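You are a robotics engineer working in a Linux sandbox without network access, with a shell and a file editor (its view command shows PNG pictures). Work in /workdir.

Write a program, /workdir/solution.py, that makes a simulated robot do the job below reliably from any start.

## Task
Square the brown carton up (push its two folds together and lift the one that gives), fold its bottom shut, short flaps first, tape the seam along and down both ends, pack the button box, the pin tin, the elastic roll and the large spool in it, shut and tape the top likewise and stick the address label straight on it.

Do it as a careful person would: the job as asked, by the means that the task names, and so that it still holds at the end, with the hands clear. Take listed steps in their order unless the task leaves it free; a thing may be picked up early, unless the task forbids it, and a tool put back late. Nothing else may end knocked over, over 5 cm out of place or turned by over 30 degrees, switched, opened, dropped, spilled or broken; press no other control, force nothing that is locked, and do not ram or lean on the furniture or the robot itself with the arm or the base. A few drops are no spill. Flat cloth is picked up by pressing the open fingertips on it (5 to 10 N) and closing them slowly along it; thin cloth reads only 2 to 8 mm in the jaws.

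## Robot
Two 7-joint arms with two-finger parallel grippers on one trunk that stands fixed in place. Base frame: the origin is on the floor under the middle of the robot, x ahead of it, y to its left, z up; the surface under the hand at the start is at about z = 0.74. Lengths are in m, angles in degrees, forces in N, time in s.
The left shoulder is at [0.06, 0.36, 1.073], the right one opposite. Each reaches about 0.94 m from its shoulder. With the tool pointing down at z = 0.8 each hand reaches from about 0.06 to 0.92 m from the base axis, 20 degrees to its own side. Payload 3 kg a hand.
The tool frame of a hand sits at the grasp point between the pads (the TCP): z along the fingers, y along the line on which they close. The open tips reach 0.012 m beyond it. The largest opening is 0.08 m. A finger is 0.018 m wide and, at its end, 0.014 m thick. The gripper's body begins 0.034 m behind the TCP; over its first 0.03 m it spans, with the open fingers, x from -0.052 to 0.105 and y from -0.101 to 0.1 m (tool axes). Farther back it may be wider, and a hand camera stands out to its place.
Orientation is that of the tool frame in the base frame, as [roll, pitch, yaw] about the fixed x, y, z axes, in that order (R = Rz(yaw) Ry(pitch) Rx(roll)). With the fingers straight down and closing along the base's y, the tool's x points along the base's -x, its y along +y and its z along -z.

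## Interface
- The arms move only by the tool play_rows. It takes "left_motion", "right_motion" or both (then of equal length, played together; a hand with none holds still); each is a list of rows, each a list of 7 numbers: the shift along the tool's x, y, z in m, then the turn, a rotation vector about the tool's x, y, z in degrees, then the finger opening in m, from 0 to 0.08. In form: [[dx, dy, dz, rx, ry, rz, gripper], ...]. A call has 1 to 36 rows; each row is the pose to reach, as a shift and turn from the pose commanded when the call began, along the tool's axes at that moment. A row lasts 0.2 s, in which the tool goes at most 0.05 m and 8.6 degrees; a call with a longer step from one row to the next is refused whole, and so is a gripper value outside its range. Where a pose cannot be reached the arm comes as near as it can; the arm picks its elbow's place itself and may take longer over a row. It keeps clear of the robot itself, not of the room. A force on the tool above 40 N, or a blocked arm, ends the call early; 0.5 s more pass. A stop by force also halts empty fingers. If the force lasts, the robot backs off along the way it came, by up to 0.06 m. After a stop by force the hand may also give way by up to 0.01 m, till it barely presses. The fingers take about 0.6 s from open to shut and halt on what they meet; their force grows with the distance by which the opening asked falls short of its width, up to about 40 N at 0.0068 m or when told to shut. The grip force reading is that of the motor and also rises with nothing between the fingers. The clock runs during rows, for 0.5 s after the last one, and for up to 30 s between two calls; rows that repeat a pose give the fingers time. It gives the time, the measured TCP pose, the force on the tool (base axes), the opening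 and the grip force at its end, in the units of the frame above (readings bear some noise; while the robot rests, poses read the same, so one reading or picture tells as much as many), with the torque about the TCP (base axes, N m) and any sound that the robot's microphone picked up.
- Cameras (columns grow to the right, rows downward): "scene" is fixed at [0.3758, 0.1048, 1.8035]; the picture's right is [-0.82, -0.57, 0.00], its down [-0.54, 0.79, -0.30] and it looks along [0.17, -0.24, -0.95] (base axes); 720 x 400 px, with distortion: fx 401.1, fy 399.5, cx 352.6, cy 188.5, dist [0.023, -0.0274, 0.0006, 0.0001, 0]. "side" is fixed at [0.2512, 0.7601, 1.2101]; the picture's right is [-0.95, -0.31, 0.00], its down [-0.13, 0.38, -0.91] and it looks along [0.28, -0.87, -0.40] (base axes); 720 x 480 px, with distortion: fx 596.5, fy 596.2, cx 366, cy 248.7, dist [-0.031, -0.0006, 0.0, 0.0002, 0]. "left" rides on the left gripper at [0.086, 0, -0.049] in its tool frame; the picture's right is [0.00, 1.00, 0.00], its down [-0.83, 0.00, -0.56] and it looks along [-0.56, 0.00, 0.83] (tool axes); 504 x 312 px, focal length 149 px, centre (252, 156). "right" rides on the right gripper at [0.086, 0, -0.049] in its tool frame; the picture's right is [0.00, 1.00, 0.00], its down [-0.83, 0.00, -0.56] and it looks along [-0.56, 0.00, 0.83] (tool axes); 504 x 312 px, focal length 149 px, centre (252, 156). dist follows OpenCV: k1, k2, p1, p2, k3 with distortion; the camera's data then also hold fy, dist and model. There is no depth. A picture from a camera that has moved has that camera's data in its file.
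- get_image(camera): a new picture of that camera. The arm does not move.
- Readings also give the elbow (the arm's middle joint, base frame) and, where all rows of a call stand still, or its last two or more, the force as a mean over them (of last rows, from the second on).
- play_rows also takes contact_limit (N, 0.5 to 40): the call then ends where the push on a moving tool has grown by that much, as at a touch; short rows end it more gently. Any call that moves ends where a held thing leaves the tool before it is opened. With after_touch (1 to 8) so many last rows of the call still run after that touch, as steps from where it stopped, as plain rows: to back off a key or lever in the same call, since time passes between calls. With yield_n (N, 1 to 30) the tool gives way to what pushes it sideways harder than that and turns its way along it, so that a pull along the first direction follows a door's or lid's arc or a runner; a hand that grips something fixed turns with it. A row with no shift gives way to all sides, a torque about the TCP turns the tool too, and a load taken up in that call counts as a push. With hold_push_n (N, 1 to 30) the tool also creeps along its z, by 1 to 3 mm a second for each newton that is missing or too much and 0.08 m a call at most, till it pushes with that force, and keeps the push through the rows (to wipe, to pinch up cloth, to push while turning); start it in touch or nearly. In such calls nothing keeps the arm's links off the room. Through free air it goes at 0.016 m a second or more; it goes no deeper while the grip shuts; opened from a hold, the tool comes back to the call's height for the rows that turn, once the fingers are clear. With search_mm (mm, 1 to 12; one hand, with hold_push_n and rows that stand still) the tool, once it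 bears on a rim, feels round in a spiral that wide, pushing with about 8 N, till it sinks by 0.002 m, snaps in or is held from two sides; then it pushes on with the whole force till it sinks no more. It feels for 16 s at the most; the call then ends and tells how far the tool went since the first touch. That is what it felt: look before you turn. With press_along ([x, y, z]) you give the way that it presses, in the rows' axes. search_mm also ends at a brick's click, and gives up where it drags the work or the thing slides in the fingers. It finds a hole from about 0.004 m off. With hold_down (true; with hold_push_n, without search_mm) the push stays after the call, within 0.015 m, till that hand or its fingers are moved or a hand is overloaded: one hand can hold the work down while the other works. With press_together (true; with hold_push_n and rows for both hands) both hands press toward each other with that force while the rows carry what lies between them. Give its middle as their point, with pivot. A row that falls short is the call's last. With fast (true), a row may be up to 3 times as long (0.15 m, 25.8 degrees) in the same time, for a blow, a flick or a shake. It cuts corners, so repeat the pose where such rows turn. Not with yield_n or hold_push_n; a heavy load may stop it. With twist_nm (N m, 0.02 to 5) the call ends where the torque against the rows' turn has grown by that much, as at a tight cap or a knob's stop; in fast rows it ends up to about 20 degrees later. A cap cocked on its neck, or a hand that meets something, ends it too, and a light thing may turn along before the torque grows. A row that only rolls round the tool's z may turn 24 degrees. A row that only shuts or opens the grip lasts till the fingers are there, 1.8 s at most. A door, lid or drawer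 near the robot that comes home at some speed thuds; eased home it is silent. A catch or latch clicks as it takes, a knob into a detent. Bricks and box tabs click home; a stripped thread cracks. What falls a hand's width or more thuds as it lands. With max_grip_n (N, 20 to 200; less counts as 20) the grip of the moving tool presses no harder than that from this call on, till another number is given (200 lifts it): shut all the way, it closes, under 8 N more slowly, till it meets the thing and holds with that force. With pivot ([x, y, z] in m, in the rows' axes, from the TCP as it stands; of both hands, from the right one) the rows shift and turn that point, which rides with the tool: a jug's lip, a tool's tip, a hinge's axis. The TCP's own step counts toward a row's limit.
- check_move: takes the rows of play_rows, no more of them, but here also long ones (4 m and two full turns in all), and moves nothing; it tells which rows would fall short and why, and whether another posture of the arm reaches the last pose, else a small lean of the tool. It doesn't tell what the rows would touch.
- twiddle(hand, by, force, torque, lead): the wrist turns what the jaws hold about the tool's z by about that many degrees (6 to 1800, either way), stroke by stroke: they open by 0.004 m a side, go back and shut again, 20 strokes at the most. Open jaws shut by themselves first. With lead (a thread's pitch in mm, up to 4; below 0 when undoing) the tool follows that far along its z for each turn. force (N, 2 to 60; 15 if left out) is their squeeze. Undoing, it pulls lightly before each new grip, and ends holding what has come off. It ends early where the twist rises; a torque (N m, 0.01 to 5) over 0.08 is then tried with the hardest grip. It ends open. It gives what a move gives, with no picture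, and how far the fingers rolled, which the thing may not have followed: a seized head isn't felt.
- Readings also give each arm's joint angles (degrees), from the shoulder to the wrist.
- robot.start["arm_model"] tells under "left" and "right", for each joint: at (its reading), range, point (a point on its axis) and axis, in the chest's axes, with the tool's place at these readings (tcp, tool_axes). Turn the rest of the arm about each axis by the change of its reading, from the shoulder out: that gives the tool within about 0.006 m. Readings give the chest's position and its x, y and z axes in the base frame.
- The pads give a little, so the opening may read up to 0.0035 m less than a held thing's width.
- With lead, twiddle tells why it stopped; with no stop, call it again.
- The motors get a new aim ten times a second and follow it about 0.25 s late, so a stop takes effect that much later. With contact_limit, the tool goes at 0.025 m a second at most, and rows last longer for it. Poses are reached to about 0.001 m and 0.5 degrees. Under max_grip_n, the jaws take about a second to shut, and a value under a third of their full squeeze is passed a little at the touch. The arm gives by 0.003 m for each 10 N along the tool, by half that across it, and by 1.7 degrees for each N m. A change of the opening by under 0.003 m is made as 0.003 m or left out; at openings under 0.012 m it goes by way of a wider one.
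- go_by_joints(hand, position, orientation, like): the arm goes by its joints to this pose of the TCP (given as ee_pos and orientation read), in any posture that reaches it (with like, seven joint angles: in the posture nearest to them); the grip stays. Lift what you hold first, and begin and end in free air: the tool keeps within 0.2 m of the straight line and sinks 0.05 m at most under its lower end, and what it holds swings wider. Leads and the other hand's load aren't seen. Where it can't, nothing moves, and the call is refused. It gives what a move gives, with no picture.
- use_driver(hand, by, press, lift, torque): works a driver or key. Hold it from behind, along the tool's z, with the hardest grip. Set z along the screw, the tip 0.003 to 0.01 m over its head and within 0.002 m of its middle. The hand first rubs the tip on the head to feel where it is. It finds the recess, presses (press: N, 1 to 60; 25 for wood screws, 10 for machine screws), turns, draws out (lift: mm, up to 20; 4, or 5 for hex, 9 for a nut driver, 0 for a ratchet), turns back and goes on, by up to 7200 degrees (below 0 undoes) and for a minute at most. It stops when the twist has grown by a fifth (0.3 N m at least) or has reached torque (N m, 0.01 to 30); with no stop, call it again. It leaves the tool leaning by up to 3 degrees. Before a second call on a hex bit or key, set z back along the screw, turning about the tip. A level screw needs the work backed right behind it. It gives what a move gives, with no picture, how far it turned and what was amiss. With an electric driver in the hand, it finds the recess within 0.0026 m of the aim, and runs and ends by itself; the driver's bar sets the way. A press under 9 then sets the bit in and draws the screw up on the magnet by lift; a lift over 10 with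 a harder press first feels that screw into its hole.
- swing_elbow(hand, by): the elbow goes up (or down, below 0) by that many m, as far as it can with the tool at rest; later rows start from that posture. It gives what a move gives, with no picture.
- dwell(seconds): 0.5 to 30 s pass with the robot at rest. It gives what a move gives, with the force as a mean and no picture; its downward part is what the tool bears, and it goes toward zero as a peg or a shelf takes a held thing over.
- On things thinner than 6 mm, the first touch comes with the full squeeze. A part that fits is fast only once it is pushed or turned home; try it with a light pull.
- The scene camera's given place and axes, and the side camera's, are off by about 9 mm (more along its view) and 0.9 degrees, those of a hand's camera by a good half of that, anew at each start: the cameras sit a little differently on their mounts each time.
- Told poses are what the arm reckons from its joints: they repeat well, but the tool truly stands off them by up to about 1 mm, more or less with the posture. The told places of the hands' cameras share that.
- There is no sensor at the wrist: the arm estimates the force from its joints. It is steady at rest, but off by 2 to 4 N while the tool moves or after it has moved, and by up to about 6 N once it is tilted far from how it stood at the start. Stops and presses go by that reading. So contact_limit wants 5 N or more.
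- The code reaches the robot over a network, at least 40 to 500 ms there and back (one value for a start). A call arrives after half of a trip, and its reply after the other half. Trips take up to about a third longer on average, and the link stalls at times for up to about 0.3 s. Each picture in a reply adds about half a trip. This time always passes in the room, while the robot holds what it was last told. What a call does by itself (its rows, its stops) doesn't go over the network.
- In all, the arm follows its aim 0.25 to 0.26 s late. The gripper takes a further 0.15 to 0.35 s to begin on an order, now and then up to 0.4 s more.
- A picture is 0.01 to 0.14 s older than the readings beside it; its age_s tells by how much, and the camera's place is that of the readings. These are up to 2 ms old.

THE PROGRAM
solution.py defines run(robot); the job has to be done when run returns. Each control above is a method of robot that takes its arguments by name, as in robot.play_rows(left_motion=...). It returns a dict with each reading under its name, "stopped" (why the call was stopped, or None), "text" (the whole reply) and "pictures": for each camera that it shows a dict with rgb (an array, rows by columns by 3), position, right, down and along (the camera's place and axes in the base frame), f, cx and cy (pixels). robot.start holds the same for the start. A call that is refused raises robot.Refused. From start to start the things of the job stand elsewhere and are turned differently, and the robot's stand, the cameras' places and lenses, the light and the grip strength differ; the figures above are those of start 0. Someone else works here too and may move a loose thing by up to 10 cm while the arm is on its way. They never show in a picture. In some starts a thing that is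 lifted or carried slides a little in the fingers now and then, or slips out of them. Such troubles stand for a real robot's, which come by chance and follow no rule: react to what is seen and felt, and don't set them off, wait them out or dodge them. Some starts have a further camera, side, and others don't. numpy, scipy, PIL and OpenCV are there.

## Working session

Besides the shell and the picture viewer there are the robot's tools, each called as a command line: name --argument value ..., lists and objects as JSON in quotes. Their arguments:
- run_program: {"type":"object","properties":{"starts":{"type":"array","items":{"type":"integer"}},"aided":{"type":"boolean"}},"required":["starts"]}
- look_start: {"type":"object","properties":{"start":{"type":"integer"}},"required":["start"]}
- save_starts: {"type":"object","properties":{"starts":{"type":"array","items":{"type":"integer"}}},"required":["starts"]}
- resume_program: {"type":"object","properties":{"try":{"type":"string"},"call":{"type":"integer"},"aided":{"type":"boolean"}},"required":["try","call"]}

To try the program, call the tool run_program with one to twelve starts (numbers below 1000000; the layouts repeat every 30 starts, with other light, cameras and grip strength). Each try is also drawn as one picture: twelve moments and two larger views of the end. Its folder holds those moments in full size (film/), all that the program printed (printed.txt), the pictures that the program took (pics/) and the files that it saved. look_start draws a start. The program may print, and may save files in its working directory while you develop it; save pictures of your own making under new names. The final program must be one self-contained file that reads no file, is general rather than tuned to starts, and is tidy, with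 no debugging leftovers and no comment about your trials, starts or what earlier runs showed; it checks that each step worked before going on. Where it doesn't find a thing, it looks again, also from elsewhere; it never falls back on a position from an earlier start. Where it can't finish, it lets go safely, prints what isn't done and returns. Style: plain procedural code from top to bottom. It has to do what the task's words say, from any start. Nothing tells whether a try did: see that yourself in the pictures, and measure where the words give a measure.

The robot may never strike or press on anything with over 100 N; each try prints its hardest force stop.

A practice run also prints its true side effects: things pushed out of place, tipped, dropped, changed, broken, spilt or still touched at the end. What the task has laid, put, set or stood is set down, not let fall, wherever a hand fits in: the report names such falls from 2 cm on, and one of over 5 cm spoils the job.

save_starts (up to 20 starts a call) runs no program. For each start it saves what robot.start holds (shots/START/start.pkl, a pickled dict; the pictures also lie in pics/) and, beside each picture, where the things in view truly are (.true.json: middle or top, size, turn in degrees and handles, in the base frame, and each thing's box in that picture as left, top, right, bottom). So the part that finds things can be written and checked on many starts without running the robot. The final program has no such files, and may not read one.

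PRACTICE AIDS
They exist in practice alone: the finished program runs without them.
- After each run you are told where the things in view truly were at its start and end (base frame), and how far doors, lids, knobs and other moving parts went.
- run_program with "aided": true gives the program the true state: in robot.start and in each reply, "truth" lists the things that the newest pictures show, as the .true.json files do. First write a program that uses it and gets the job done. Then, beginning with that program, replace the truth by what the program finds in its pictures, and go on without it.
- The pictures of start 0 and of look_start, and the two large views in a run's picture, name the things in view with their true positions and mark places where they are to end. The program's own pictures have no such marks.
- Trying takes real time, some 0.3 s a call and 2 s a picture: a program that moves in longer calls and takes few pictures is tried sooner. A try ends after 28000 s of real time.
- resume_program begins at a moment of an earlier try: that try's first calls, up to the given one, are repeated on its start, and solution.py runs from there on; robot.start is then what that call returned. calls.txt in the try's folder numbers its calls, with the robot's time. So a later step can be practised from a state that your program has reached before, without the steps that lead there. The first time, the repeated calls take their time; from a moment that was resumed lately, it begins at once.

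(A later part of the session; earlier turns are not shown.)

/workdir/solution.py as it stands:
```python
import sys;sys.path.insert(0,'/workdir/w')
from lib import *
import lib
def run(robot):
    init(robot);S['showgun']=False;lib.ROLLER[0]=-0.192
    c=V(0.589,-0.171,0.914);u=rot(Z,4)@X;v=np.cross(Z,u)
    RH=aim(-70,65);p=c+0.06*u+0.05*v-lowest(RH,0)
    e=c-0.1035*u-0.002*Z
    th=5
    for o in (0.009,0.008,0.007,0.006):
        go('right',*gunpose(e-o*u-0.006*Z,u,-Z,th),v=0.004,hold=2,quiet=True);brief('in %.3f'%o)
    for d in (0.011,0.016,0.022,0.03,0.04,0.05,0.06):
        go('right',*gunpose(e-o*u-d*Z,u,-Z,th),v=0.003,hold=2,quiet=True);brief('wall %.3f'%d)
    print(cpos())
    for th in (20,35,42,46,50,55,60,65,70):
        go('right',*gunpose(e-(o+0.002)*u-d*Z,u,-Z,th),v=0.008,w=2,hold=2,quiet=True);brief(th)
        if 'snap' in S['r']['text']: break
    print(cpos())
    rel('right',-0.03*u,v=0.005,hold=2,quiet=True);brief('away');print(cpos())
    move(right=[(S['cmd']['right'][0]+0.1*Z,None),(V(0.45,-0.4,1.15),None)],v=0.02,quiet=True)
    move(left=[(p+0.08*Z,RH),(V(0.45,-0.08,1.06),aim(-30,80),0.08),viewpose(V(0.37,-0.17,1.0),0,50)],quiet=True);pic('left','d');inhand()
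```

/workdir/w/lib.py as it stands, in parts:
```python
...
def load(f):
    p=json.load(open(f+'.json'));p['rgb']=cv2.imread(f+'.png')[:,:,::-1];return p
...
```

View /workdir/runs/048_start0/d.png

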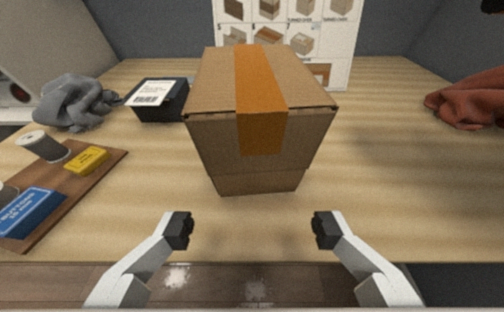

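```bash
cd /workdir; python3 w/mont.py /tmp/m.png 2 1.0 start0/pics/000_scene.png start0/pics/000_side.png start0/pics/000_left.png start0/pics/000_right.png; cat shots/0/pics/000_scene.true.json | head -c 3500; cat w/ik.py; cat w/mont.py
```

```text
{"time_s": 0.0, "things": [{"name": "brown carton", "centre": [0.58, -0.15, 0.742], "size": [0.2, 0.101, 0.004], "yaw": -90.0, "tilt": 0, "foot_top_z": [0.74, 0.743]}, {"name": "button box", "centre": [0.453, 0.183, 0.76], "size": [0.07, 0.048, 0.024], "yaw": -11.0, "tilt": 0, "foot_top_z": [0.748, 0.772], "box": [295, 306, 329, 342]}, {"name": "brown carton inside", "top": [0.535, -0.15, 0.813], "size": [0.188, 0.128], "yaw": -90.0}, {"name": "pin tin", "centre": [0.554, 0.158, 0.758], "size": [0.06, 0.044, 0.02], "yaw": -19.0, "tilt": 0, "foot_top_z": [0.748, 0.768], "box": [272, 277, 299, 306]}, {"name": "elastic roll", "centre": [0.474, 0.268, 0.76], "size": [0.054, 0.054, 0.024], "yaw": -14.0, "tilt": 0, "foot_top_z": [0.748, 0.772], "box": [277, 337, 297, 362]}, {"name": "large spool", "centre": [0.575, 0.244, 0.776], "size": [0.04, 0.04, 0.056], "yaw": -14.0, "tilt": 0, "foot_top_z": [0.748, 0.804], "box": [245, 308, 267, 324]}, {"name": "address label", "centre": [0.719, 0.07, 0.815], "size": [0.076, 0.114, 0.0], "yaw": -90.0, "tilt": 0, "foot_top_z": [0.814, 0.816], "box": [223, 199, 278, 248]}, {"name": "notions board", "centre": [0.514, 0.213, 0.744], "size": [0.2, 0.17, 0.008], "yaw": -14.0, "tilt": 0, "foot_top_z": [0.74, 0.748], "box": [239, 267, 338, 374]}, {"name": "grey cardigan", "centre": [0.745, 0.309, 0.768], "corners": [[0.67, 0.242, 0.745], [0.809, 0.224, 0.743], [0.813, 0.341, 0.748], [0.658, 0.347, 0.776]], "top_z": 0.832, "own_corners": [[0.753, 0.383, 0.743], [0.815, 0.23, 0.743], [0.744, 0.255, 0.745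], [0.688, 0.311, 0.742]], "lies_open": 0.16, "neck": [0.802, 0.337, 0.742], "box": [155, 257, 230, 327]}, {"name": "brown carton back top flap", "centre": [0.666, -0.29, 0.751], "handles": [[0.694, -0.29, 0.751]], "moves": "turns", "axis": [0.0, 1.0, 0.0], "pivot": [0.631, -0.29, 0.751], "now": 0.0, "shut_open": [90.0, 0.0], "box": [319, 105, 378, 169]}, {"name": "brown carton back wall", "centre": [0.58, -0.29, 0.751], "moves": "turns", "axis": [-1.0, 0.0, 0.0], "pivot": [0.58, -0.39, 0.749], "now": 178.0, "shut_open": [90.0, 0.0], "box": [340, 116, 408, 189]}, {"name": "brown carton back bottom flap", "centre": [0.494, -0.29, 0.751], "handles": [[0.467, -0.322, 0.751]], "moves": "turns", "axis": [0.0, -1.0, 0.0], "pivot": [0.529, -0.29, 0.751], "now": 0.0, "shut_open": [90.0, 0.0], "box": [371, 135, 429, 202]}, {"name": "label feeder", "centre": [0.745, 0.07, 0.777], "size": [0.12, 0.118, 0.075], "yaw": -90.0, "tilt": 0, "foot_top_z": [0.74, 0.815], "box": [210, 187, 278, 252]}, {"name": "brown carton front top flap", "centre": [0.666, -0.15, 0.742], "handles": [[0.694, -0.15, 0.742]], "moves": "turns", "axis": [0.0, -1.0, 0.0], "pivot": [0.631, -0.15, 0.742], "now": 0.0, "shut_open": [90.0, 0.0], "box": [290, 156, 340, 205]}, {"name": "brown carton left top flap", "centre": [0.662, -0.12, 0.748], "handles": [[0.69, -0.12, 0.748]], "moves": "turns", "axis": [0.0, 1.0, -0.03], "pivot": [0.627, -0.12, 0.748], "now": 0.0, "shut_open": [90.0, 0.0], "box": [292, 158, 340, 210]}, {"name": "brown carton left wall", "centre": [0.58, -0.12, 0.748], "moves": "turns", "axis": [-1.0, 0.0, 0.0], "pivot": [0.58, -0.19, 0.749], "now": 2.0, "shut_open": [90.0, 0.0], "box": [311, 170, 368, 230]}]}import numpy as np,pickle
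from scipy.spatial.transform import Rotation as Rot
_s=pickle.load(open('/workdir/shots/0/start.pkl','rb'));AM=_s['arm_model'];CH=np.array([0,0,1.073])
M={h:{k:np.array(v,float) for k,v in AM[h].items()} for h in AM}
def _rot(a,t):
    K=np.array([[0,-a[2],a[1]],[a[2],0,-a[0]],[-a[1],a[0],0]])
    return np.eye(3)+np.sin(t)[:,None,None]*K+(1-np.cos(t))[:,None,None]*(K@K)
def fk(h,q):
    """q (N,7) deg -> p,R,points,axes"""
    m=M[h];q=np.atleast_2d(q);N=len(q);R=np.tile(np.eye(3),(N,1,1));t=np.zeros((N,3));P=[];A=[]
    for i in range(7):
        a=m['axis'][i]/np.linalg.norm(m['axis'][i]);p=m['point'][i]
        P.append(R@p+t+CH);A.append(R@a)
        Ri=_rot(a,np.radians(q[:,i]-m['at'][i]))
        t=t+np.einsum('nij,nj->ni',R,p-Ri@p);R=R@Ri
    return R@m['tcp']+t+CH,R@m['tool_axes'].T,np.stack(P,1),np.stack(A,1)
def solve(h,p,R,q,it=60,bias=0.3):
    m=M[h];lo,hi=m['range'].T;q=np.array(np.atleast_2d(q),float);mid=(lo+hi)/2;half=(hi-lo)/2
    for k in range(it):
        pp,RR,P,A=fk(h,q)
        e=np.c_[p-pp,0.3*Rot.from_matrix(R@RR.transpose(0,2,1)).as_rotvec()]
        J=np.concatenate([np.cross(A,pp[:,None]-P),0.3*A],2).transpose(0,2,1)
        Ji=J.transpose(0,2,1)@np.linalg.inv(J@J.transpose(0,2,1)+1e-4*np.eye(6))
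        dq=np.einsum('nij,nj->ni',Ji,e)
        if k<it-8:
            n=-bias*((q-mid)/half)**5;n[:,2]-=bias*0.15*np.radians(q[:,2])
            dq+=n-np.einsum('nij,nj->ni',Ji@J,n)
        dq*=np.minimum(1,0.4/np.abs(dq).max(1,keepdims=True).clip(1e-9))
        q=np.clip(q+np.degrees(dq),lo,hi)
    pp,RR,P,A=fk(h,q)
    err=np.linalg.norm(np.c_[p-pp,0.3*Rot.from_matrix(R@RR.transpose(0,2,1)).as_rotvec()],axis=1)
    return q,err,np.minimum(q-lo,hi-q).min(1),P
HOME=np.array([10,15,0,120,0,45,0.])
def path(h,poses,q0=None):
    """follow poses from natural posture; returns joints, errs, margins"""
    q=HOME if q0 is None else q0;Q=[];E=[];G=[]
    for i,(p,R) in enumerate(poses):
        q,e,g,P=solve(h,p,R,q,it=60 if i==0 else 20);Q.append(q[0]);E.append(e[0]);G.append(g[0])
    return np.array(Q),np.array(E),np.array(G)
def allsol(h,p,R,n=40,seed=0):
    lo,hi=M[h]['range'].T;rg=np.random.default_rng(seed);q=rg.uniform(lo,hi,(n,7));q[:,:3]=rg.uniform([-60,-30,-60],[60,60,60],(n,3))
    q,e,g,P=solve(h,p,R,q,it=100);ok=e<0.002;o=[]
    for i in np.argsort(-g):
        if ok[i] and all(np.abs(q[i]-x).max()>25 for x,_,_ in o): o.append((q[i],g[i],P[i]))
    return o
import sys,cv2,numpy as np
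# usage: mont.py out ncols scale files...
out=sys.argv[1];nc=int(sys.argv[2]);sc=float(sys.argv[3])
ims=[]
for f in sys.argv[4:]:
    crop=None
    if '@' in f:
        f,c=f.split('@');crop=[int(v) for v in c.split(',')]
    im=cv2.imread(f)
    if crop: im=im[crop[1]:crop[3],crop[0]:crop[2]]
    im=cv2.resize(im,None,fx=sc,fy=sc,interpolation=cv2.INTER_CUBIC if sc>1 else cv2.INTER_AREA)
    cv2.putText(im,f.split('/')[-1][:-4],(3,14),0,0.5,(0,255,255),1)
    ims.append(im)
H=max(i.shape[0] for i in ims);W=max(i.shape[1] for i in ims)
nr=(len(ims)+nc-1)//nc
M=np.zeros((nr*H,nc*W,3),np.uint8)
for k,i in enumerate(ims): M[k//nc*H:k//nc*H+i.shape[0],k%nc*W:k%nc*W+i.shape[1]]=i
cv2.imwrite(out,M)
```

View /tmp/m.png

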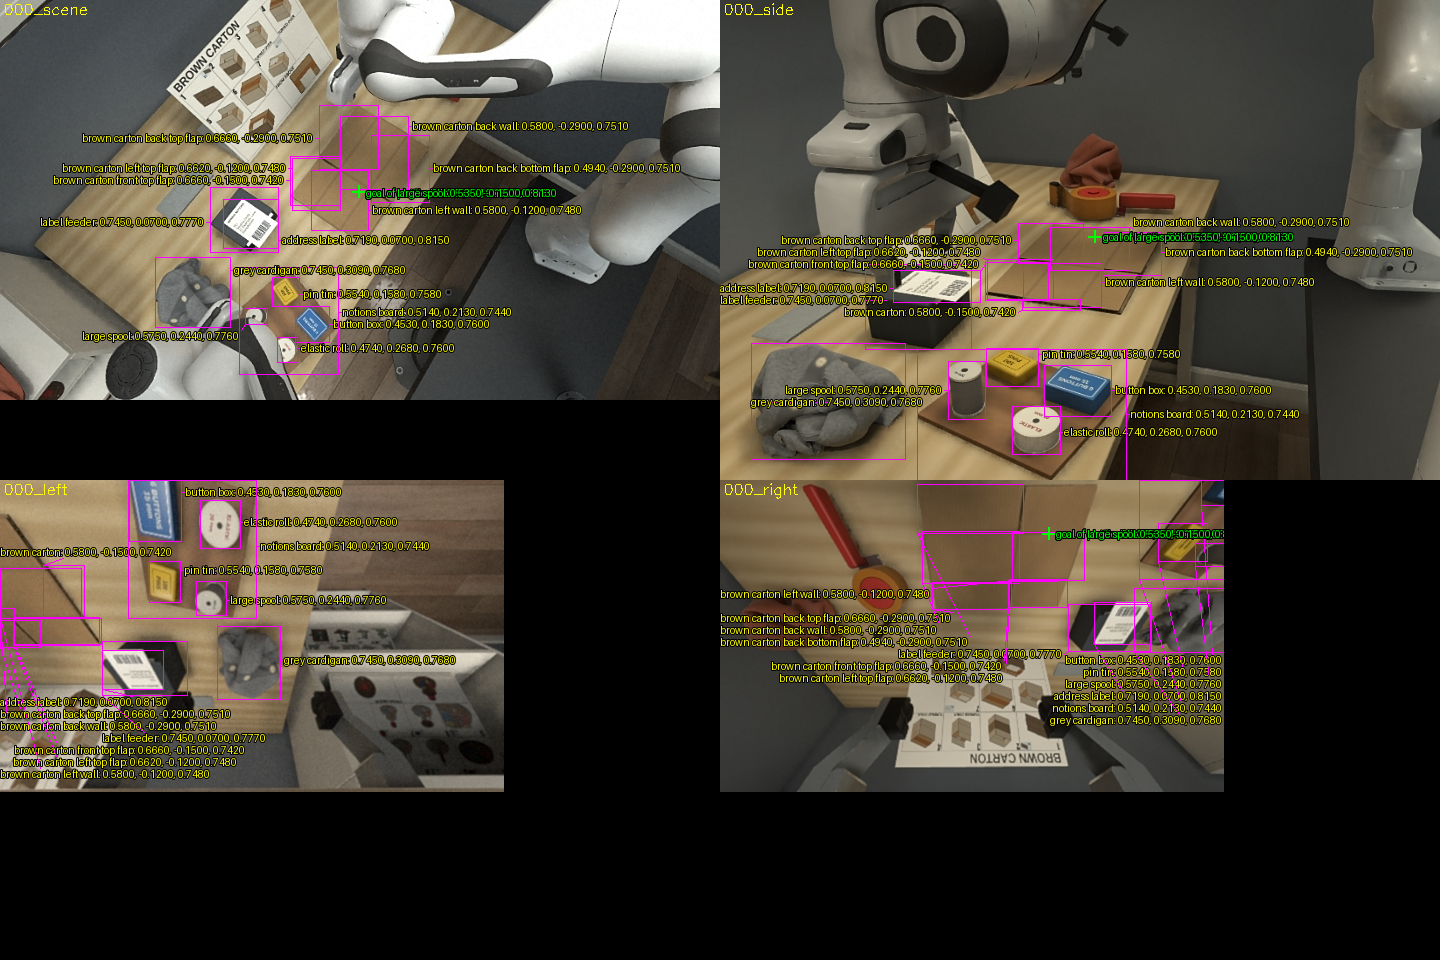

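```bash
cd /workdir; cat > w/layouts.py <<'E'
import json,glob,numpy as np
def things(s):
    T={}
    for f in sorted(glob.glob(f'/workdir/shots/{s}/pics/*.true.json')):
        for t in json.load(open(f))['things']: T[t['name']]=t
    return T
if __name__=='__main__':
  for s in range(30):
    T=things(s);o=f'{s:2d} '
    for n,k in(('brown carton','C'),('notions board','B'),('label feeder','F'),('red tape gun','G'),('grey cardigan','K')):
        t=T.get(n)
        o+=f"{k}({t['centre'][0]:.2f},{t['centre'][1]:+.2f},{t.get('yaw',0):+4.0f}) " if t else k+' '*18
    o+=str([ (n,t.get('centre')) for n,t in T.items() if not n.startswith(('brown','notions','label f','red tape','grey card','button','pin','elastic','large','address'))])
    print(o)
E
python3 w/layouts.py; ls runs/048_start0; tail -5 runs/048_start0/calls.txt; nproc
```

```text
 0 C(0.58,-0.15, -90) B(0.51,+0.21, -14) F(0.74,+0.07, -90) G                  K(0.74,+0.31,  +0) []
 1 C(0.62,-0.14, -96) B(0.63,+0.13,-107) F                  G                  K(0.84,+0.26,  +0) []
 2 C(0.66,-0.13, -76) B(0.66,+0.15, +92) F                  G                  K                  []
 3 C(0.58,-0.05, -81) B(0.52,+0.25, +60) F                  G                  K(0.74,+0.36,  +0) []
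 4 C(0.62,-0.20, -44) B(0.58,+0.07, +68) F(0.82,-0.03,-103) G                  K(0.80,+0.21,  +0) []
 5 C(0.58,-0.27, -51) B(0.57,+0.07,-117) F                  G                  K(0.80,+0.21,  +0) []
 6 C(0.46,-0.19, -62) B(0.45,+0.05, -89) F(0.65,+0.04, -95) G(0.49,-0.54, +13) K(0.65,+0.26,  +0) [('carton leaflet', [0.862, -0.378, 0.873])]
 7 C(0.65,-0.28, -44) B(0.64,+0.00, -90) F                  G                  K                  []
 8 C(0.57,-0.19, -67) B(0.49,+0.05, -90) F(0.67,+0.02, -92) G                  K                  []
 9 C(0.66,-0.25,-107) B(0.64,+0.05, -90) F                  G                  K                  []
10 C(0.55,-0.13, -68) B(0.47,+0.23,-106) F                  G                  K(0.69,+0.36,  +0) []
11 C(0.64,-0.11,-103) B(0.54,+0.15, -97) F                  G(0.61,-0.45, +18) K                  []
12 C(0.71,-0.15,-109) B(0.64,+0.10, -90) F                  G(0.71,-0.52, +10) K                  []
13 C(0.56,-0.08, -99) B                  F                  G                  K                  []
14 C(0.59,-0.24, -26) B(0.53,+0.08,+177) F                  G                  K                  []
15 C(0.63,-0.15, -90) B(0.59,+0.10, -90) F(0.80,+0.07, -90) G                  K(0.80,+0.31,  +0) []
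16 C(0.62,-0.07,-116) B(0.55,+0.19,+168) F                  G(0.63,-0.42,  +9) K(0.74,+0.41,  +0) []
17 C(0.60,-0.19,-111) B(0.53,+0.17,-113) F                  G                  K(0.74,+0.31,  +0) []
18 C(0.67,-0.06, -85) B(0.56,+0.22,-179) F                  G                  K                  []
19 C(0.64,-0.14, -84) B(0.64,+0.15, -90) F                  G                  K(0.84,+0.36,  +0) []
20 C(0.48,-0.15, -90) B(0.45,+0.08,+165) F(0.65,+0.07, -90) G                  K(0.65,+0.31,  +0) []
21 C(0.61,-0.28, -71) B(0.54,+0.00, -90) F(0.72,-0.04, -78) G                  K(0.74,+0.21,  +0) []
22 C(0.54,-0.26,-103) B(0.49,+0.00, -90) F                  G                  K                  []
23 C(0.53,-0.20, -90) B                  F(0.69,+0.02, -90) G                  K                  []
24 C(0.63,-0.19, -68) B(0.61,+0.14,+163) F                  G                  K                  []
25 C(0.63,-0.26, -66) B(0.64,+0.00, -90) F                  G                  K(0.84,+0.21,  +0) []
26 C(0.55,-0.14, -70) B(0.55,+0.11,  +2) F                  G(0.57,-0.49, +10) K                  []
27 C(0.64,-0.18,-110) B(0.54,+0.05, -90) F(0.77,+0.06,-100) G                  K(0.74,+0.26,  +0) []
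28 C(0.47,-0.13, -70) B(0.44,+0.15, -90) F(0.63,+0.14,-123) G                  K(0.65,+0.36,  +0) [('carton leaflet', [0.904, -0.214, 0.873])]
29 C(0.62,-0.16, -83) B(0.55,+0.14, -85) F                  G                  K(0.80,+0.26,  +0) []
calls.txt
d.pkl
d.png
film
film.png
pics
printed.txt
solution.py
237 414.9 s play_rows
238 419.0 s play_rows
239 424.0 s play_rows
240 424.1 s get_image
241 424.3 s get_image
2
```

```bash
cd /workdir; for r in 010 016 027; do echo "=== $r"; cat runs/${r}_start0/solution.py | tail -n +3; done; for r in runs/0[1-4]*; do echo -n "$(basename $r):$(tail -1 $r/calls.txt | cut -d' ' -f1-2) "; done
```

```text
=== 010
def run(robot):
    init(robot)
    Rr=frame(-Z,Y)
    Rl=frame(-Z,Y)
    move(left=(V(0.58,-0.025,0.85),Rl,0.0),right=(V(0.58,-0.41,0.85),Rr,0.0))
    move(left=(V(0.58,-0.03,0.76),Rl,0.0),right=(V(0.58,-0.41,0.76),Rr,0.0),v=0.02)
    go('left',V(0.58,-0.03,0.745),v=0.002,contact_limit=5)
    go('right',V(0.58,-0.41,0.745),v=0.002,contact_limit=5)
    rel('left',V(0,0,0.0005));rel('right',V(0,0,0.0005))
    rel('left',V(0,-0.01,0),v=0.004)
    go('right',S['cmd']['right'][0]+0.025*Y,v=0.002,contact_limit=6)
    pic('scene');show()
    for k in range(8):
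        r=rel('right',0.002*Y,v=0.001,hold=2);print(S['r']['left_force']);show()
        if r['stopped']:break
    pic('scene','s');show()
=== 016
def run(robot):
    init(robot)
    dwell(0.5);show()
    rel('right',V(0,0,0.012),v=0.003);show()
    rel('right',V(0,0,0.03),v=0.01);show()
    rel('right',V(0,-0.1,0.15));show()
    for i in range(3):
        dwell(5);show()
    pic('side','s1');pic('scene','s2')
=== 027
def run(robot):
    init(robot)
    c=V(0.583,-0.161,0.8135);u=rot(Z,-2)@Y;f=np.cross(u,Z)
    off=-0.015*f+0.035*Z;a0=-25;al=14;hf=0.099
    move(**hold_poses(c,u,a0,0.112,off,al),v=0.02,hold=1)
    pic('side','s1')
    move(**hold_poses(c,u,a0,hf,off,al),v=0.004,hold=2);show()
    c2=c+V(0,0,0.08)
    move(**hold_poses(c2,u,a0,hf,off,al),v=0.02,hold=2);show()
    P=[hold_poses(c2,u,a0+a,hf,rot(u,a)@off,al) for a in np.linspace(0,90,16)[1:]]
    move(left=[p['left'] for p in P],right=[p['right'] for p in P],hold=2);show()
    pic('side','s2')
    c3=V(c[0],c[1],0.74+0.1205)
    o2=rot(u,90)@off
    move(**hold_poses(c3+0.004*Z,u,a0+90,hf,o2,al),v=0.01,hold=2);show()
    move(**hold_poses(c3,u,a0+90,hf,o2,al),v=0.01,hold=2);show()
    move(**hold_poses(c3,u,a0+90,0.115,o2,al),v=0.004,hold=2);show()
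    move(**hold_poses(c3,u,a0+90,0.14,o2+0.1*Z,al),hold=2);show()
    pic('side','s3');pic('scene','s4')
010_start0:18 25.9 011_start0:27 39.5 012_start0:15 28.3 013_start0:33 53.2 014_start0:45 70.7 015_start0:54 88.3 016_start0:61 108.7 017_start0:72 114.1 018_start0:74 120.4 019_start0:75 117.5 020_start0:80 139.1 021_start0:75 124.8 022_start0:78 133.9 023_start0:86 140.3 024_start0:35 67.8 025_start0:70 123.1 026_start0:76 129.6 027_start0:72 117.1 028_start0:83 145.3 029_start0:81 159.7 030_start0:93 179.5 031_start0:96 182.2 032_start0:103 197.4 033_start0:104 201.1 034_start0:106 261.5 035_start0:80 127.7 036_start0:81 136.3 037_start0:116 249.0 038_start0:130 271.8 039_start0:134 281.4 040_start0:149 302.2 041_start0:163 315.0 042_start0:178 331.5 043_start0:197 368.7 044_start0:208 363.3 045_start0:230 391.2 046_start0:228 400.7 047_start0:236 418.3 048_start0:241 424.3 
```

```bash
cd /workdir; for r in 029 034 035 036 038 039 040; do echo "=== $r"; cat runs/${r}_start0/solution.py | tail -n +3; done; cat runs/040_start0/printed.txt | cut -c1-250
```

```text
=== 029
def run(robot):
    init(robot)
    hl=V(0.591,-0.065,0.908);hr=V(0.586,-0.268,0.908);u=unit(hl-hr)
    RL=rot(X,-48)@down(0);RR=rot(X,48)@down(0)
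    def P(g,r=0.045,gap=0): return dict(left=(on_flap(hl,u,g,r,RL,gap),RL,0.0),right=(on_flap(hr,-u,g,r,RR,gap),RR,0.0))
    def sweep(a,b,P=P):
        L=[P(g) for g in np.linspace(a,b,int(abs(b-a)/8)+2)[1:]]
        move(left=[l['left'] for l in L],right=[l['right'] for l in L],hold=2);show(b)
    dwell(20);show()
    sweep(105,20)
    q=P(0,gap=0.03);move(**{h:(q[h][0]+0.1*Z,)+q[h][1:] for h in q})
    hf=V(0.518,-0.165,0.912);hb=V(0.661,-0.168,0.912);f=unit(hb-hf)
    RL=frame(V(1,0,-1),-Z);RR=frame(V(-1,0,-1),-Z)
    def Q(g,r=0.058,gap=0): return dict(left=(on_flap(hf,-f,g,r,RL,gap),RL,0.0),right=(on_flap(hb,f,g,r,RR,gap),RR,0.0))
    q=Q(0,gap=0.02)
    joints('right',q['right'][0]+0.06*Z,RR);joints('left',q['left'][0]+0.06*Z,RL)
    move(**q)
    for a in range(0,90,15):
        sweep(a,a+15,Q)
        if a==30: pic('side','s1')
    pic('side','s2')
=== 034
def run(robot):
    init(robot)
    c=V(0.589,-0.168,0.912)
    move(right=[(V(0.59,-0.34,1.06),down(45),0.0),(V(0.59,-0.40,1.06),down(0))],left=[(V(0.59,0.05,1.06),down(-45),0.08),(c+V(0,0.04,0.1),down(-90))])
    go('left',c+V(0,0.04,0.05),quiet=True)
    for dz in (0.005,-0.005,-0.015,-0.022,-0.029,-0.036):
        go('left',c+V(0,0.04,dz),v=0.005,hold=2);show()
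        if force('left')[2]>20: break
    pic('side','s1')
    z=S['cmd']['left'][0].copy()
    go('left',c+V(0,0.04,0.06),v=0.02,hold=2);show('quick')
    go('left',z,v=0.01);dwell(10)
    go('left',c+V(0,0.04,0.06),v=0.02,hold=2);show('10s')
    dwell(10);show('later')
    go('left',z,v=0.01);dwell(30)
    go('left',c+V(0,0.04,0.06),v=0.02,hold=2);show('30s')
    dwell(10);show('later')
=== 035
def run(robot):
    init(robot)
    c=V(0.589,-0.166,0.908)
    print(meas('left'),meas('right'))
    move(left=(c+V(0,0.2,0.14),None,0.0),right=(c+V(0,-0.2,0.14),None,0.0))
    RL=down(-90);RR=down(90)
    move(left=(c+V(0,0.085,0.13),RL,0.0),right=(c+V(0,-0.085,0.13),RR,0.0))
    move(left=(c+V(0,0.085,0.052),RL,0.0),right=(c+V(0,-0.085,0.052),RR,0.0));show()
    for d in (0.095,0.105,0.115,0.13,0.145):
        move(left=(c+V(0,d,0.052),RL,0.0),right=(c+V(0,-d,0.052),RR,0.0),v=0.005,hold=2);show()
        if abs(force('left')[1])>20: break
    pic('side','s1')
    move(left=(c+V(0,0.085,0.052),RL,0.0),right=(c+V(0,-0.085,0.052),RR,0.0),v=0.01);show()
=== 036
def run(robot):
    init(robot)
    c=V(0.589,-0.166,0.908)
    print(meas('left'),meas('right'))
    move(left=(c+V(0,0.2,0.14),None,0.0),right=(c+V(0,-0.2,0.14),None,0.0))
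    RL=down(-90);RR=down(90)
    move(left=(c+V(0,0.085,0.13),RL,0.0),right=(c+V(0,-0.085,0.13),RR,0.0))
    move(left=(c+V(0,0.085,0.052),RL,0.0),right=(c+V(0,-0.085,0.052),RR,0.0));show()
    for d in (0.095,0.105,0.115,0.13,0.145):
        move(left=(c+V(0,d,0.052),RL,0.0),right=(c+V(0,-d,0.052),RR,0.0),v=0.005,hold=2);show()
        if abs(force('left')[1])>20: break
    pic('side','s1')
    move(left=(c+V(0,0.085,0.052),RL,0.0),right=(c+V(0,-0.085,0.052),RR,0.0),v=0.01);show()
=== 038
def run(robot):
    init(robot)
    c=V(0.594,-0.168,0.912)
    go('left',V(0.594,-0.128,0.972),down(-90),0.042,quiet=True)
    for xw,s in ((0.698,1),(0.4935,-1)):
        x=xw+s*(0.010-0.021)
        go('left',V(x,-0.128,0.972),g=0.042,quiet=True)
        go('left',V(x,-0.128,0.91),v=0.01,hold=2,quiet=True)
        go('left',V(x,-0.128,0.894),v=0.005,hold=2);show()
        for g in (0.03,0.022):
            go('left',V(xw+s*(0.002-g/2),-0.128,0.894),g=g,hold=3);show()
        dwell(4)
        go('left',V(x,-0.128,0.894),g=0.042,hold=2,quiet=True)
        go('left',V(x,-0.128,0.972),v=0.02,hold=2,quiet=True);show()
    T=truth();c=(V(*T['brown carton front bottom flap']['pivot'])+V(*T['brown carton back bottom flap']['pivot']))/2
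    hf=c+0.072*Y;hb=c-0.072*Y
    RL=rot(X,-55)@down(-90);RR=rot(X,55)@down(90)
    def pose(g,r=0.055,gap=0): return dict(left=(on_flap(hf,Y,g,r,RL,gap),RL,0.0),right=(on_flap(hb,-Y,g,r,RR,gap),RR,0.0))
    def sweep(a,b):
        P=[pose(g) for g in np.linspace(a,b,int(abs(b-a)/8)+2)[1:]]
        r=move(left=[p['left'] for p in P],right=[p['right'] for p in P],hold=2);show(b)
        return r['stopped'] or abs(force('left')[1])>14
    move(left=[(c+V(0,0.04,0.11),None),(c+V(0,0.13,0.11),RL,0.0),pose(0,gap=0.02)['left']],right=[(V(0.59,-0.34,1.03),down(45),0.0),(V(0.59,-0.3,1.0),RR),pose(0,gap=0.02)['right']],quiet=True)
    move(**pose(0,gap=0.003),quiet=True)
    for a,b in((0,15),(15,30),(30,60),(60,85),(85,98)):
        if sweep(a,b): return
    pic('side','s3')
    dwell(5)
    sweep(98,30)
    pic('side','s4')
=== 039
def run(robot):
    init(robot);S['showgun']=True
    c=V(0.589,-0.164,0.914);u=rot(Z,2)@X
    RH=aim(-50,40);g=0.04
    p=c-0.07*u-lowest(RH,g)
    move(left=[(V(0.58,-0.05,1.02),None),(p+0.08*Z,RH,g)],right=[(V(0.59,-0.3,1.02),None),(V(0.55,-0.45,1.0),down(45)),(V(0.55,-0.5,0.95),down(12),0.05)])
    go('left',p+0.045*Z,quiet=True)
    go('left',p-0.005*Z,v=0.008,hold=2);pic('right');show()
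    T=truth()['red tape gun'];a=rot(Z,T['yaw'])@X
    h=V(*T['handles'][0])+0.04*a;h[2]=0.769
    go('right',h+0.1*Z,down(T['yaw']),0.05,quiet=True)
    go('right',h,v=0.03,quiet=True)
    grip('right',0.0)
    go('right',h+0.03*Z,v=0.01,quiet=True);go('right',h+0.3*Z,v=0.03);pic('right');show()
    p,R=gunpose(c+0.08*u+0.06*Z,-Z,-u,-10)
    q=robot.check_move(right_motion=[[float(x) for x in list(S['cmd']['right'][1].T@(p-0.2*Y-S['cmd']['right'][0]))+list(np.degrees(Rot.from_matrix(S['cmd']['right'][1].T@R).as_rotvec()))+[0]]]);print(q['text'][:300])
    go('right',p-0.2*Y,R,v=0.03,w=5);pic('side');show()
    go('right',p,R,v=0.03);pic('side','s1');show()
=== 040
def run(robot):
    init(robot);S['showgun']=True
    c=V(0.589,-0.171,0.914);u=rot(Z,4)@X
    h=V(0.565,-0.543,0.769)
    go('right',h+0.1*Z,down(8.7),0.05,quiet=True)
    go('right',h,v=0.03,quiet=True)
    grip('right',0.0)
    go('right',h+0.03*Z,v=0.01,quiet=True);go('right',h+0.3*Z,v=0.03);pic('right');show()
    p,R=gunpose(c+0.08*u+0.04*Z,-Z,-u,-10)
    go('right',p-0.2*Y+0.03*Z,R,v=0.03,w=5);pic('side');show()
    go('right',p,R,v=0.03);pic('side','s1');pic('left','l1');show()
    dwell(1);print(force('right'))
    r=go('right',p-0.04*Z,v=0.004,contact_limit=6);pic('side','s2');pic('left','l2');show()
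restored state of t= 281.3 now 281.4
t=286.0 R p=[ 0.5646 -0.5434  0.7692] err=0.6mm/0.2 F=[0.2 0.3 2. ] w=0.0218 j=[ -3  32 -14 128  20  23 -43]
t=289.6 R p=[ 0.5639 -0.5432  1.0689] err=1.1mm/0.1 F=[-0.6 -0.1 -4.5] w=0.0218 j=[  2  -2 -22 121  -1  61 -28]
TRUTH  C [0.584, -0.099, 0.861] yaw -176.0 tilt 90 Bb=90 Bf=90 Bl=90 Br=90 Tf=0 Tr=-0 Wb=90 Wr=90 gun [0.61, -0.518, 1.068] yaw 9.0 tilt 0 h [0.52, -0.55, 1.069]
t=294.9 R p=[ 0.6507 -0.3929  1.168 ] err=36.2mm/17.9 F=[-1.1  1.5  3.3] w=0.0 j=[ -9  30 -20  82  70 124  37]
   !! heard: thud | stopped in row 21 (right hand): the held thing left the tool; the commanded pose is now the measured one
TRUTH  C [0.584, -0.099, 0.861] yaw -176.0 tilt 90 Bb=87 Bf=86 Bl=90 Br=90 Tf=0 Tr=-0 Wb=90 Wl=90 Wr=90
t=297.3 R p=[ 0.668  -0.1658  1.1535] err=0.5mm/0.3 F=[-0.3  0.   4. ] w=0.0 j=[  6  20  -9 104  89  97  47]
TRUTH  C [0.584, -0.099, 0.861] yaw -176.0 tilt 90 Bb=87 Bf=86 Bl=89 Br=90 Tf=0 Tr=-0 Wb=90 Wl=90 Wr=90
[-1.   0.6  4. ]
t=301.9 R p=[ 0.6678 -0.1655  1.113 ] err=1.0mm/0.2 F=[1.1 1.1 4.6] w=0.0 j=[  5  23  -8 105  89  97  43]
TRUTH  C [0.584, -0.099, 0.861] yaw -176.0 tilt 90 Bb=87 Bf=86 Bl=89 Br=90 Tf=0 Tr=-0 Wb=90 Wl=90 Wr=90
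```

```bash
cd /workdir; for r in 013 014 015 026 037 041 046 047; do echo "=== $r"; cat runs/${r}_start0/solution.py | tail -n +4; done; cat runs/047_start0/printed.txt | cut -c1-200
```

```text
=== 013
    init(robot)
    for h in('left','right'): S['g'][h]=0.0
    S['cmd']['right']=(V(0.58,-0.374,0.793),S['cmd']['right'][1])
    def arc(a,pre=0): return V(0.58,-0.246-0.009-0.14*np.cos(np.radians(a))-0.0035*np.sin(np.radians(a))+pre,0.749+0.14*np.sin(np.radians(a))-0.004*a/30)
    def sweep(a,b,p0=0,p1=0):
        move(right=[(arc(a+(b-a)*s,p0+(p1-p0)*s),None) for s in np.linspace(0,1,int(abs(b-a)/3)+2)[1:]],hold=2);print(S['r']['left_force'],S['r']['left_ee_pos']);show(b)
    sweep(17,30,0.016,0.002)
    sweep(30,45,0.002,0)
    sweep(45,20,0,0)
    dwell(3);show()
    sweep(20,45,0,0)
    pic('scene','s');show()
=== 014
    init(robot)
    for h in('left','right'): S['g'][h]=0.0
    S['cmd']['right']=(V(0.58,-0.356,0.842),S['cmd']['right'][1])
    R0=frame(-Z,Y)
    S['cmd']['left']=(V(0.58,-0.039,0.7526),R0)
    def arc(a,pre=0): return V(0.58,-0.246-0.009-0.14*np.cos(np.radians(a))-0.0035*np.sin(np.radians(a))+pre,0.749+0.14*np.sin(np.radians(a))-0.004*a/30)
    def sweep(a,b,p0=0,p1=0):
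        move(right=[(arc(a+(b-a)*s,p0+(p1-p0)*s),None) for s in np.linspace(0,1,int(abs(b-a)/3)+2)[1:]],hold=2);print(S['r']['left_force'],S['r']['left_ee_pos']);show(b)
    sweep(45,52)
    def lp(t):
        R=rot(X,-t)@R0
        return V(0.58,-0.048,0.741+0.018*np.sin(np.radians(t)))-R@V(-0.009,0,0.012),R
    move(left=[lp(t) for t in (7,14,21,27)],hold=2);show()
    sweep(52,62);sweep(62,72);sweep(72,80)
    pic('scene','s');pic('side','s2')
    sweep(80,70);sweep(70,60);sweep(60,50);sweep(50,40);sweep(40,30)
=== 015
    init(robot)
    def arc(a,pre=0.004):
        s,c=np.sin(np.radians(a)),np.cos(np.radians(a))
        return V(0.58,-0.242-(0.14-pre)*c-0.002*s-0.0097,0.743+(0.14-pre)*s-0.002*c+0.011)
    def sweep(a,b):
        move(right=[(arc(a+(b-a)*s),None) for s in np.linspace(0,1,int(abs(b-a)/3)+2)[1:]],hold=2);show(b)
    sweep(70,78)
    rel('left',V(0,0.02,0.01),v=0.005);show()
    rel('left',V(0,0.05,0.2));show()
    for a in range(78,150,12): sweep(a,a+12)
    pic('side','s2')
    for a in range(150,78,-12): sweep(a,a-12)
    pic('side','s3')
=== 026
    init(robot)
    c=V(0.583,-0.161,0.8135);u=rot(Z,-2)@Y;f=np.cross(u,Z)
    off=0.025*Z;a0=0
    for al,g,half in((15,0.04,0.099),(15,0.0,0.099),(3,0.0,0.1)):
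        print('TEST',al,g,half)
        move(**hold_poses(c,u,a0,0.112,off,al,open_=g),v=0.02,hold=3,quiet=True)
        move(**hold_poses(c,u,a0,half,off,al,open_=g),v=0.004,hold=3)
        for d in(V(0,0,0.012),V(0,0,0)):
            print(d);move(**hold_poses(c+d,u,a0,half,off,al,open_=g),v=0.002,hold=3,quiet=True);show()
        move(**hold_poses(c,u,a0,0.112,off,al,open_=g),v=0.02,quiet=True)
    pic('side','s1')
=== 037
    init(robot)
    c=V(0.594,-0.168,0.912)
    go('left',V(0.594,-0.128,0.972),down(-90),0.022,quiet=True)
    for x in (0.688,0.500):
        go('left',V(x,-0.128,0.972),quiet=True)
        go('left',V(x,-0.128,0.91),v=0.01,hold=2);show()
        go('left',V(x,-0.128,0.894),v=0.005,hold=2);show()
        dwell(4)
        go('left',V(x,-0.128,0.972),v=0.02,hold=2,quiet=True);show()
    T=truth();c=(V(*T['brown carton front bottom flap']['pivot'])+V(*T['brown carton back bottom flap']['pivot']))/2
    hf=c+0.072*Y;hb=c-0.072*Y
    RL=rot(X,-55)@down(-90);RR=rot(X,55)@down(90)
    def pose(g,r=0.055,gap=0): return dict(left=(on_flap(hf,Y,g,r,RL,gap),RL,0.0),right=(on_flap(hb,-Y,g,r,RR,gap),RR,0.0))
    def sweep(a,b):
        P=[pose(g) for g in np.linspace(a,b,int(abs(b-a)/8)+2)[1:]]
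        r=move(left=[p['left'] for p in P],right=[p['right'] for p in P],hold=2);show(b)
        return r['stopped'] or abs(force('left')[1])>14
    move(left=[(c+V(0,0.04,0.11),None),(c+V(0,0.13,0.11),RL,0.0),pose(0,gap=0.02)['left']],right=[(V(0.59,-0.34,1.03),down(45),0.0),(V(0.59,-0.3,1.0),RR),pose(0,gap=0.02)['right']],quiet=True)
    move(**pose(0,gap=0.003),quiet=True)
    for a,b in((0,15),(15,30),(30,60),(60,85),(85,98)):
        if sweep(a,b): return
    pic('side','s3')
    dwell(5)
    sweep(98,30)
    pic('side','s4')
=== 041
    init(robot);S['showgun']=True
    c=V(0.589,-0.171,0.914);u=rot(Z,4)@X
    p,R=gunpose(c+0.08*u+0.04*Z,-Z,-u,-10)
    A=S['cmd']['right'];B=(p-0.2*Y+0.03*Z,R)
    inhand();dwell(10);inhand()
    for k in range(1,11):
        r=go('right',*lerp(A,B,k/10),v=0.03,w=5,quiet=True);inhand(k)
        if r['stopped']: break
=== 046
def run(robot):
    init(robot);S['showgun']=False;lib.ROLLER[0]=-0.192
    c=V(0.589,-0.171,0.914);u=rot(Z,4)@X;v=np.cross(Z,u)
    RH=aim(-70,65);p=c+0.06*u+0.05*v-lowest(RH,0)
    move(left=[(c-0.05*u+0.2*v+0.1*Z,aim(-70,50),0.0),(p+0.05*Z,RH)],quiet=True)
    go('left',p-0.009*Z,v=0.008,hold=2)
    e=c-0.1035*u-0.002*Z
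    for d in (0.012,0.03,0.05):
        go('right',*gunpose(e-(0.011-min(0.005,d/3))*u-d*Z,-Z,-u,-60),v=0.004,hold=2,quiet=True);brief('wall');print(cpos())
    pic('left','b')
    for th in (38,46,54,62,70):
        d=max(0.011,0.0247*np.cos(np.radians(111.4-th)))
        go('right',*gunpose(e-(d-0.006)*u-0.05*Z,u,-Z,th),v=0.008,w=2,hold=2,quiet=True);brief(th);print(cpos())
        if 'snap' in S['r']['text']: break
    rel('right',-0.03*u,v=0.005,hold=2,quiet=True);brief('away');print(cpos())
    move(left=[(p+0.05*Z,RH),viewpose(c-0.16*u+0.17*v+0.07*Z,-70,50)+(0.08,)],quiet=True);pic('left','d')
=== 047
def run(robot):
    init(robot);S['showgun']=False;lib.ROLLER[0]=-0.192
    c=V(0.589,-0.171,0.914);u=rot(Z,4)@X;v=np.cross(Z,u)
    RH=aim(-70,65);p=c+0.06*u+0.05*v-lowest(RH,0)
    move(left=[(c-0.05*u+0.2*v+0.1*Z,aim(-70,50),0.0),(p+0.05*Z,RH)],quiet=True)
    go('left',p-0.016*Z,v=0.008,hold=2)
    e=c-0.1035*u-0.002*Z
    th=5
    go('right',*gunpose(e-0.016*u-0.006*Z,u,-Z,th),v=0.015,w=3,hold=2);brief('free')
    for o in (0.012,0.011,0.010):
        go('right',*gunpose(e-o*u-0.006*Z,u,-Z,th),v=0.004,hold=2,quiet=True);brief('in %.3f'%o)
    for d in (0.011,0.016,0.022,0.03,0.04,0.05,0.06):
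        go('right',*gunpose(e-0.010*u-d*Z,u,-Z,th),v=0.003,hold=2,quiet=True);brief('wall %.3f'%d)
    print(cpos())
    for th in (20,35,45,50,55,60,65,70):
        go('right',*gunpose(e-0.010*u-d*Z,u,-Z,th),v=0.008,w=2,hold=2,quiet=True);brief(th)
        if 'snap' in S['r']['text']: break
    print(cpos())
    rel('right',-0.03*u,v=0.005,hold=2,quiet=True);brief('away');print(cpos())
    move(right=[(S['cmd']['right'][0]+0.1*Z,None),(V(0.45,-0.4,1.15),None)],v=0.02,quiet=True)
    move(left=[(p+0.08*Z,RH),(V(0.45,-0.08,1.06),aim(-30,80),0.08),viewpose(V(0.37,-0.17,1.0),0,50)],quiet=True);pic('left','d');inhand()
restored state of t= 373.0 now 373.1
t=379.9 L p=[ 0.6469 -0.1213  0.9281] err=15.5mm/0.7 F=[-2.3  0.  23.8] w=0.0 j=[ -13   67   69   89  -64   45 -184]
t=382.8 R p=[ 0.2801 -0.1913  0.9558] err=2.3mm/0.5 F=[0.3 2.2 0.4] w=0.0218 j=[  4  -6 -14 173  76  92 -71]
free F [0.3 2.2 0.4] w 0.0218 err [-1.8  1.2 -0.8] 0.5 []
in 0.012 F [0.8 0.9 0.4] w 0.0218 err [-1.8  1.7 -0.4] 0.5 []
in 0.011 F [0.4 1.8 0.5] w 0.0218 err [-1.3  1.1 -0.2] 0.5 []
in 0.010 F [-0.2  1.3  0.5] w 0.0218 err [-1.3  0.8 -0.7] 0.5 []
wall 0.011 F [-0.2  1.4  2.1] w 0.0218 err [-1.3  1.7 -0.1] 0.5 []
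wall 0.016 F [0.  0.5 1.6] w 0.0218 err [-1.2  1.3 -0.5] 0.5 []
wall 0.022 F [ 0.6 -0.3 -0.7] w 0.0218 err [-1.3  1.  -0.2] 0.5 []
wall 0.030 F [0.  1.8 0.4] w 0.0218 err [-1.9  1.1 -0. ] 0.5 []
wall 0.040 F [-0.1  0.5 -0.1] w 0.0218 err [-1.4  1.6 -0.2] 0.5 []
wall 0.050 F [-0.8  0.8  0.8] w 0.0218 err [-1.8  1.7 -0.3] 0.5 []
wall 0.060 F [-0.1  2.2 -0.3] w 0.0218 err [-1.3  1.3 -0.8] 0.5 []
([0.584, -0.099, 0.861], -176.0, 90)
20 F [-0.7  0.6 -0.4] w 0.0218 err [-1.5  0.8 -0.3] 0.2 []
35 F [-2.1  0.1 -2. ] w 0.0218 err [-1.9  1.3 -1.4] 0.4 []
45 F [-1.4  1.3 -0.9] w 0.0218 err [-1.7  1.1 -0.9] 0.6 []
50 F [-2.6  0.3 -0.8] w 0.0218 err [-2.2  1.2 -0.7] 0.7 ['snap']
([0.585, -0.099, 0.861], -176.0, 90)
away F [-0.5  1.3 -1.2] w 0.0218 err [-1.4  1.4 -1. ] 0.3 []
([0.585, -0.099, 0.861], -176.0, 90)
 centre [-0.0484  0.0175  0.001 ] handle [ 0.0446  0.0001 -0.0003] w 0.0218 40.2 tq [ 0.209  -0.2472  0.5625]
```

```bash
cd /workdir; python3 w/mont.py /tmp/m.png 6 0.55 $(for s in $(seq 0 29); do echo shots/$s/pics/000_right.png; done); ls runs/04[1-7]_start0/*.png runs/00[3-7]*/*.png
```

```text
runs/003_start6/film.png
runs/004_start6/film.png
runs/004_start6/l0.png
runs/004_start6/l1.png
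runs/004_start6/l2.png
runs/004_start6/l3.png
runs/004_start6/l4.png
runs/004_start6/l9.png
runs/004_start6/r0.png
runs/005_start6/film.png
runs/005_start6/h0.png
runs/005_start6/h1.png
runs/005_start6/h2.png
runs/005_start6/l0.png
runs/005_start6/l1.png
runs/005_start6/l2.png
runs/005_start6/l9.png
runs/005_start6/r0.png
runs/006_start6/film.png
runs/006_start6/l0.png
runs/006_start6/l1.png
runs/006_start6/l2.png
runs/006_start6/l9.png
runs/006_start6/r0.png
runs/007_start6/c1.png
runs/007_start6/film.png
runs/007_start6/s1.png
runs/007_start6/s2.png
runs/007_start6/s3.png
runs/041_start0/film.png
runs/042_start0/film.png
runs/042_start0/l1.png
runs/042_start0/l2.png
runs/042_start0/l3_35.png
runs/042_start0/l3_60.png
runs/042_start0/l4.png
runs/042_start0/s1.png
runs/042_start0/s3.png
runs/042_start0/s4.png
runs/043_start0/film.png
runs/043_start0/s1.png
runs/043_start0/s2.png
runs/043_start0/s3.png
runs/043_start0/s4.png
runs/044_start0/a0.png
runs/044_start0/a10.png
runs/044_start0/a20.png
runs/044_start0/a30.png
runs/044_start0/a38.png
runs/044_start0/a46.png
runs/044_start0/a54.png
runs/044_start0/a99.png
runs/044_start0/film.png
runs/044_start0/s10.png
runs/044_start0/s20.png
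runs/044_start0/s30.png
runs/044_start0/s38.png
runs/044_start0/s46.png
runs/044_start0/s54.png
runs/044_start0/s99.png
runs/045_start0/a1.png
runs/045_start0/a2.png
runs/045_start0/b0.png
runs/045_start0/b1.png
runs/045_start0/c42.png
runs/045_start0/c52.png
runs/045_start0/c62.png
runs/045_start0/c72.png
runs/045_start0/c82.png
runs/045_start0/d.png
runs/045_start0/film.png
runs/046_start0/b.png
runs/046_start0/d.png
runs/046_start0/film.png
runs/047_start0/d.png
runs/047_start0/film.png
```

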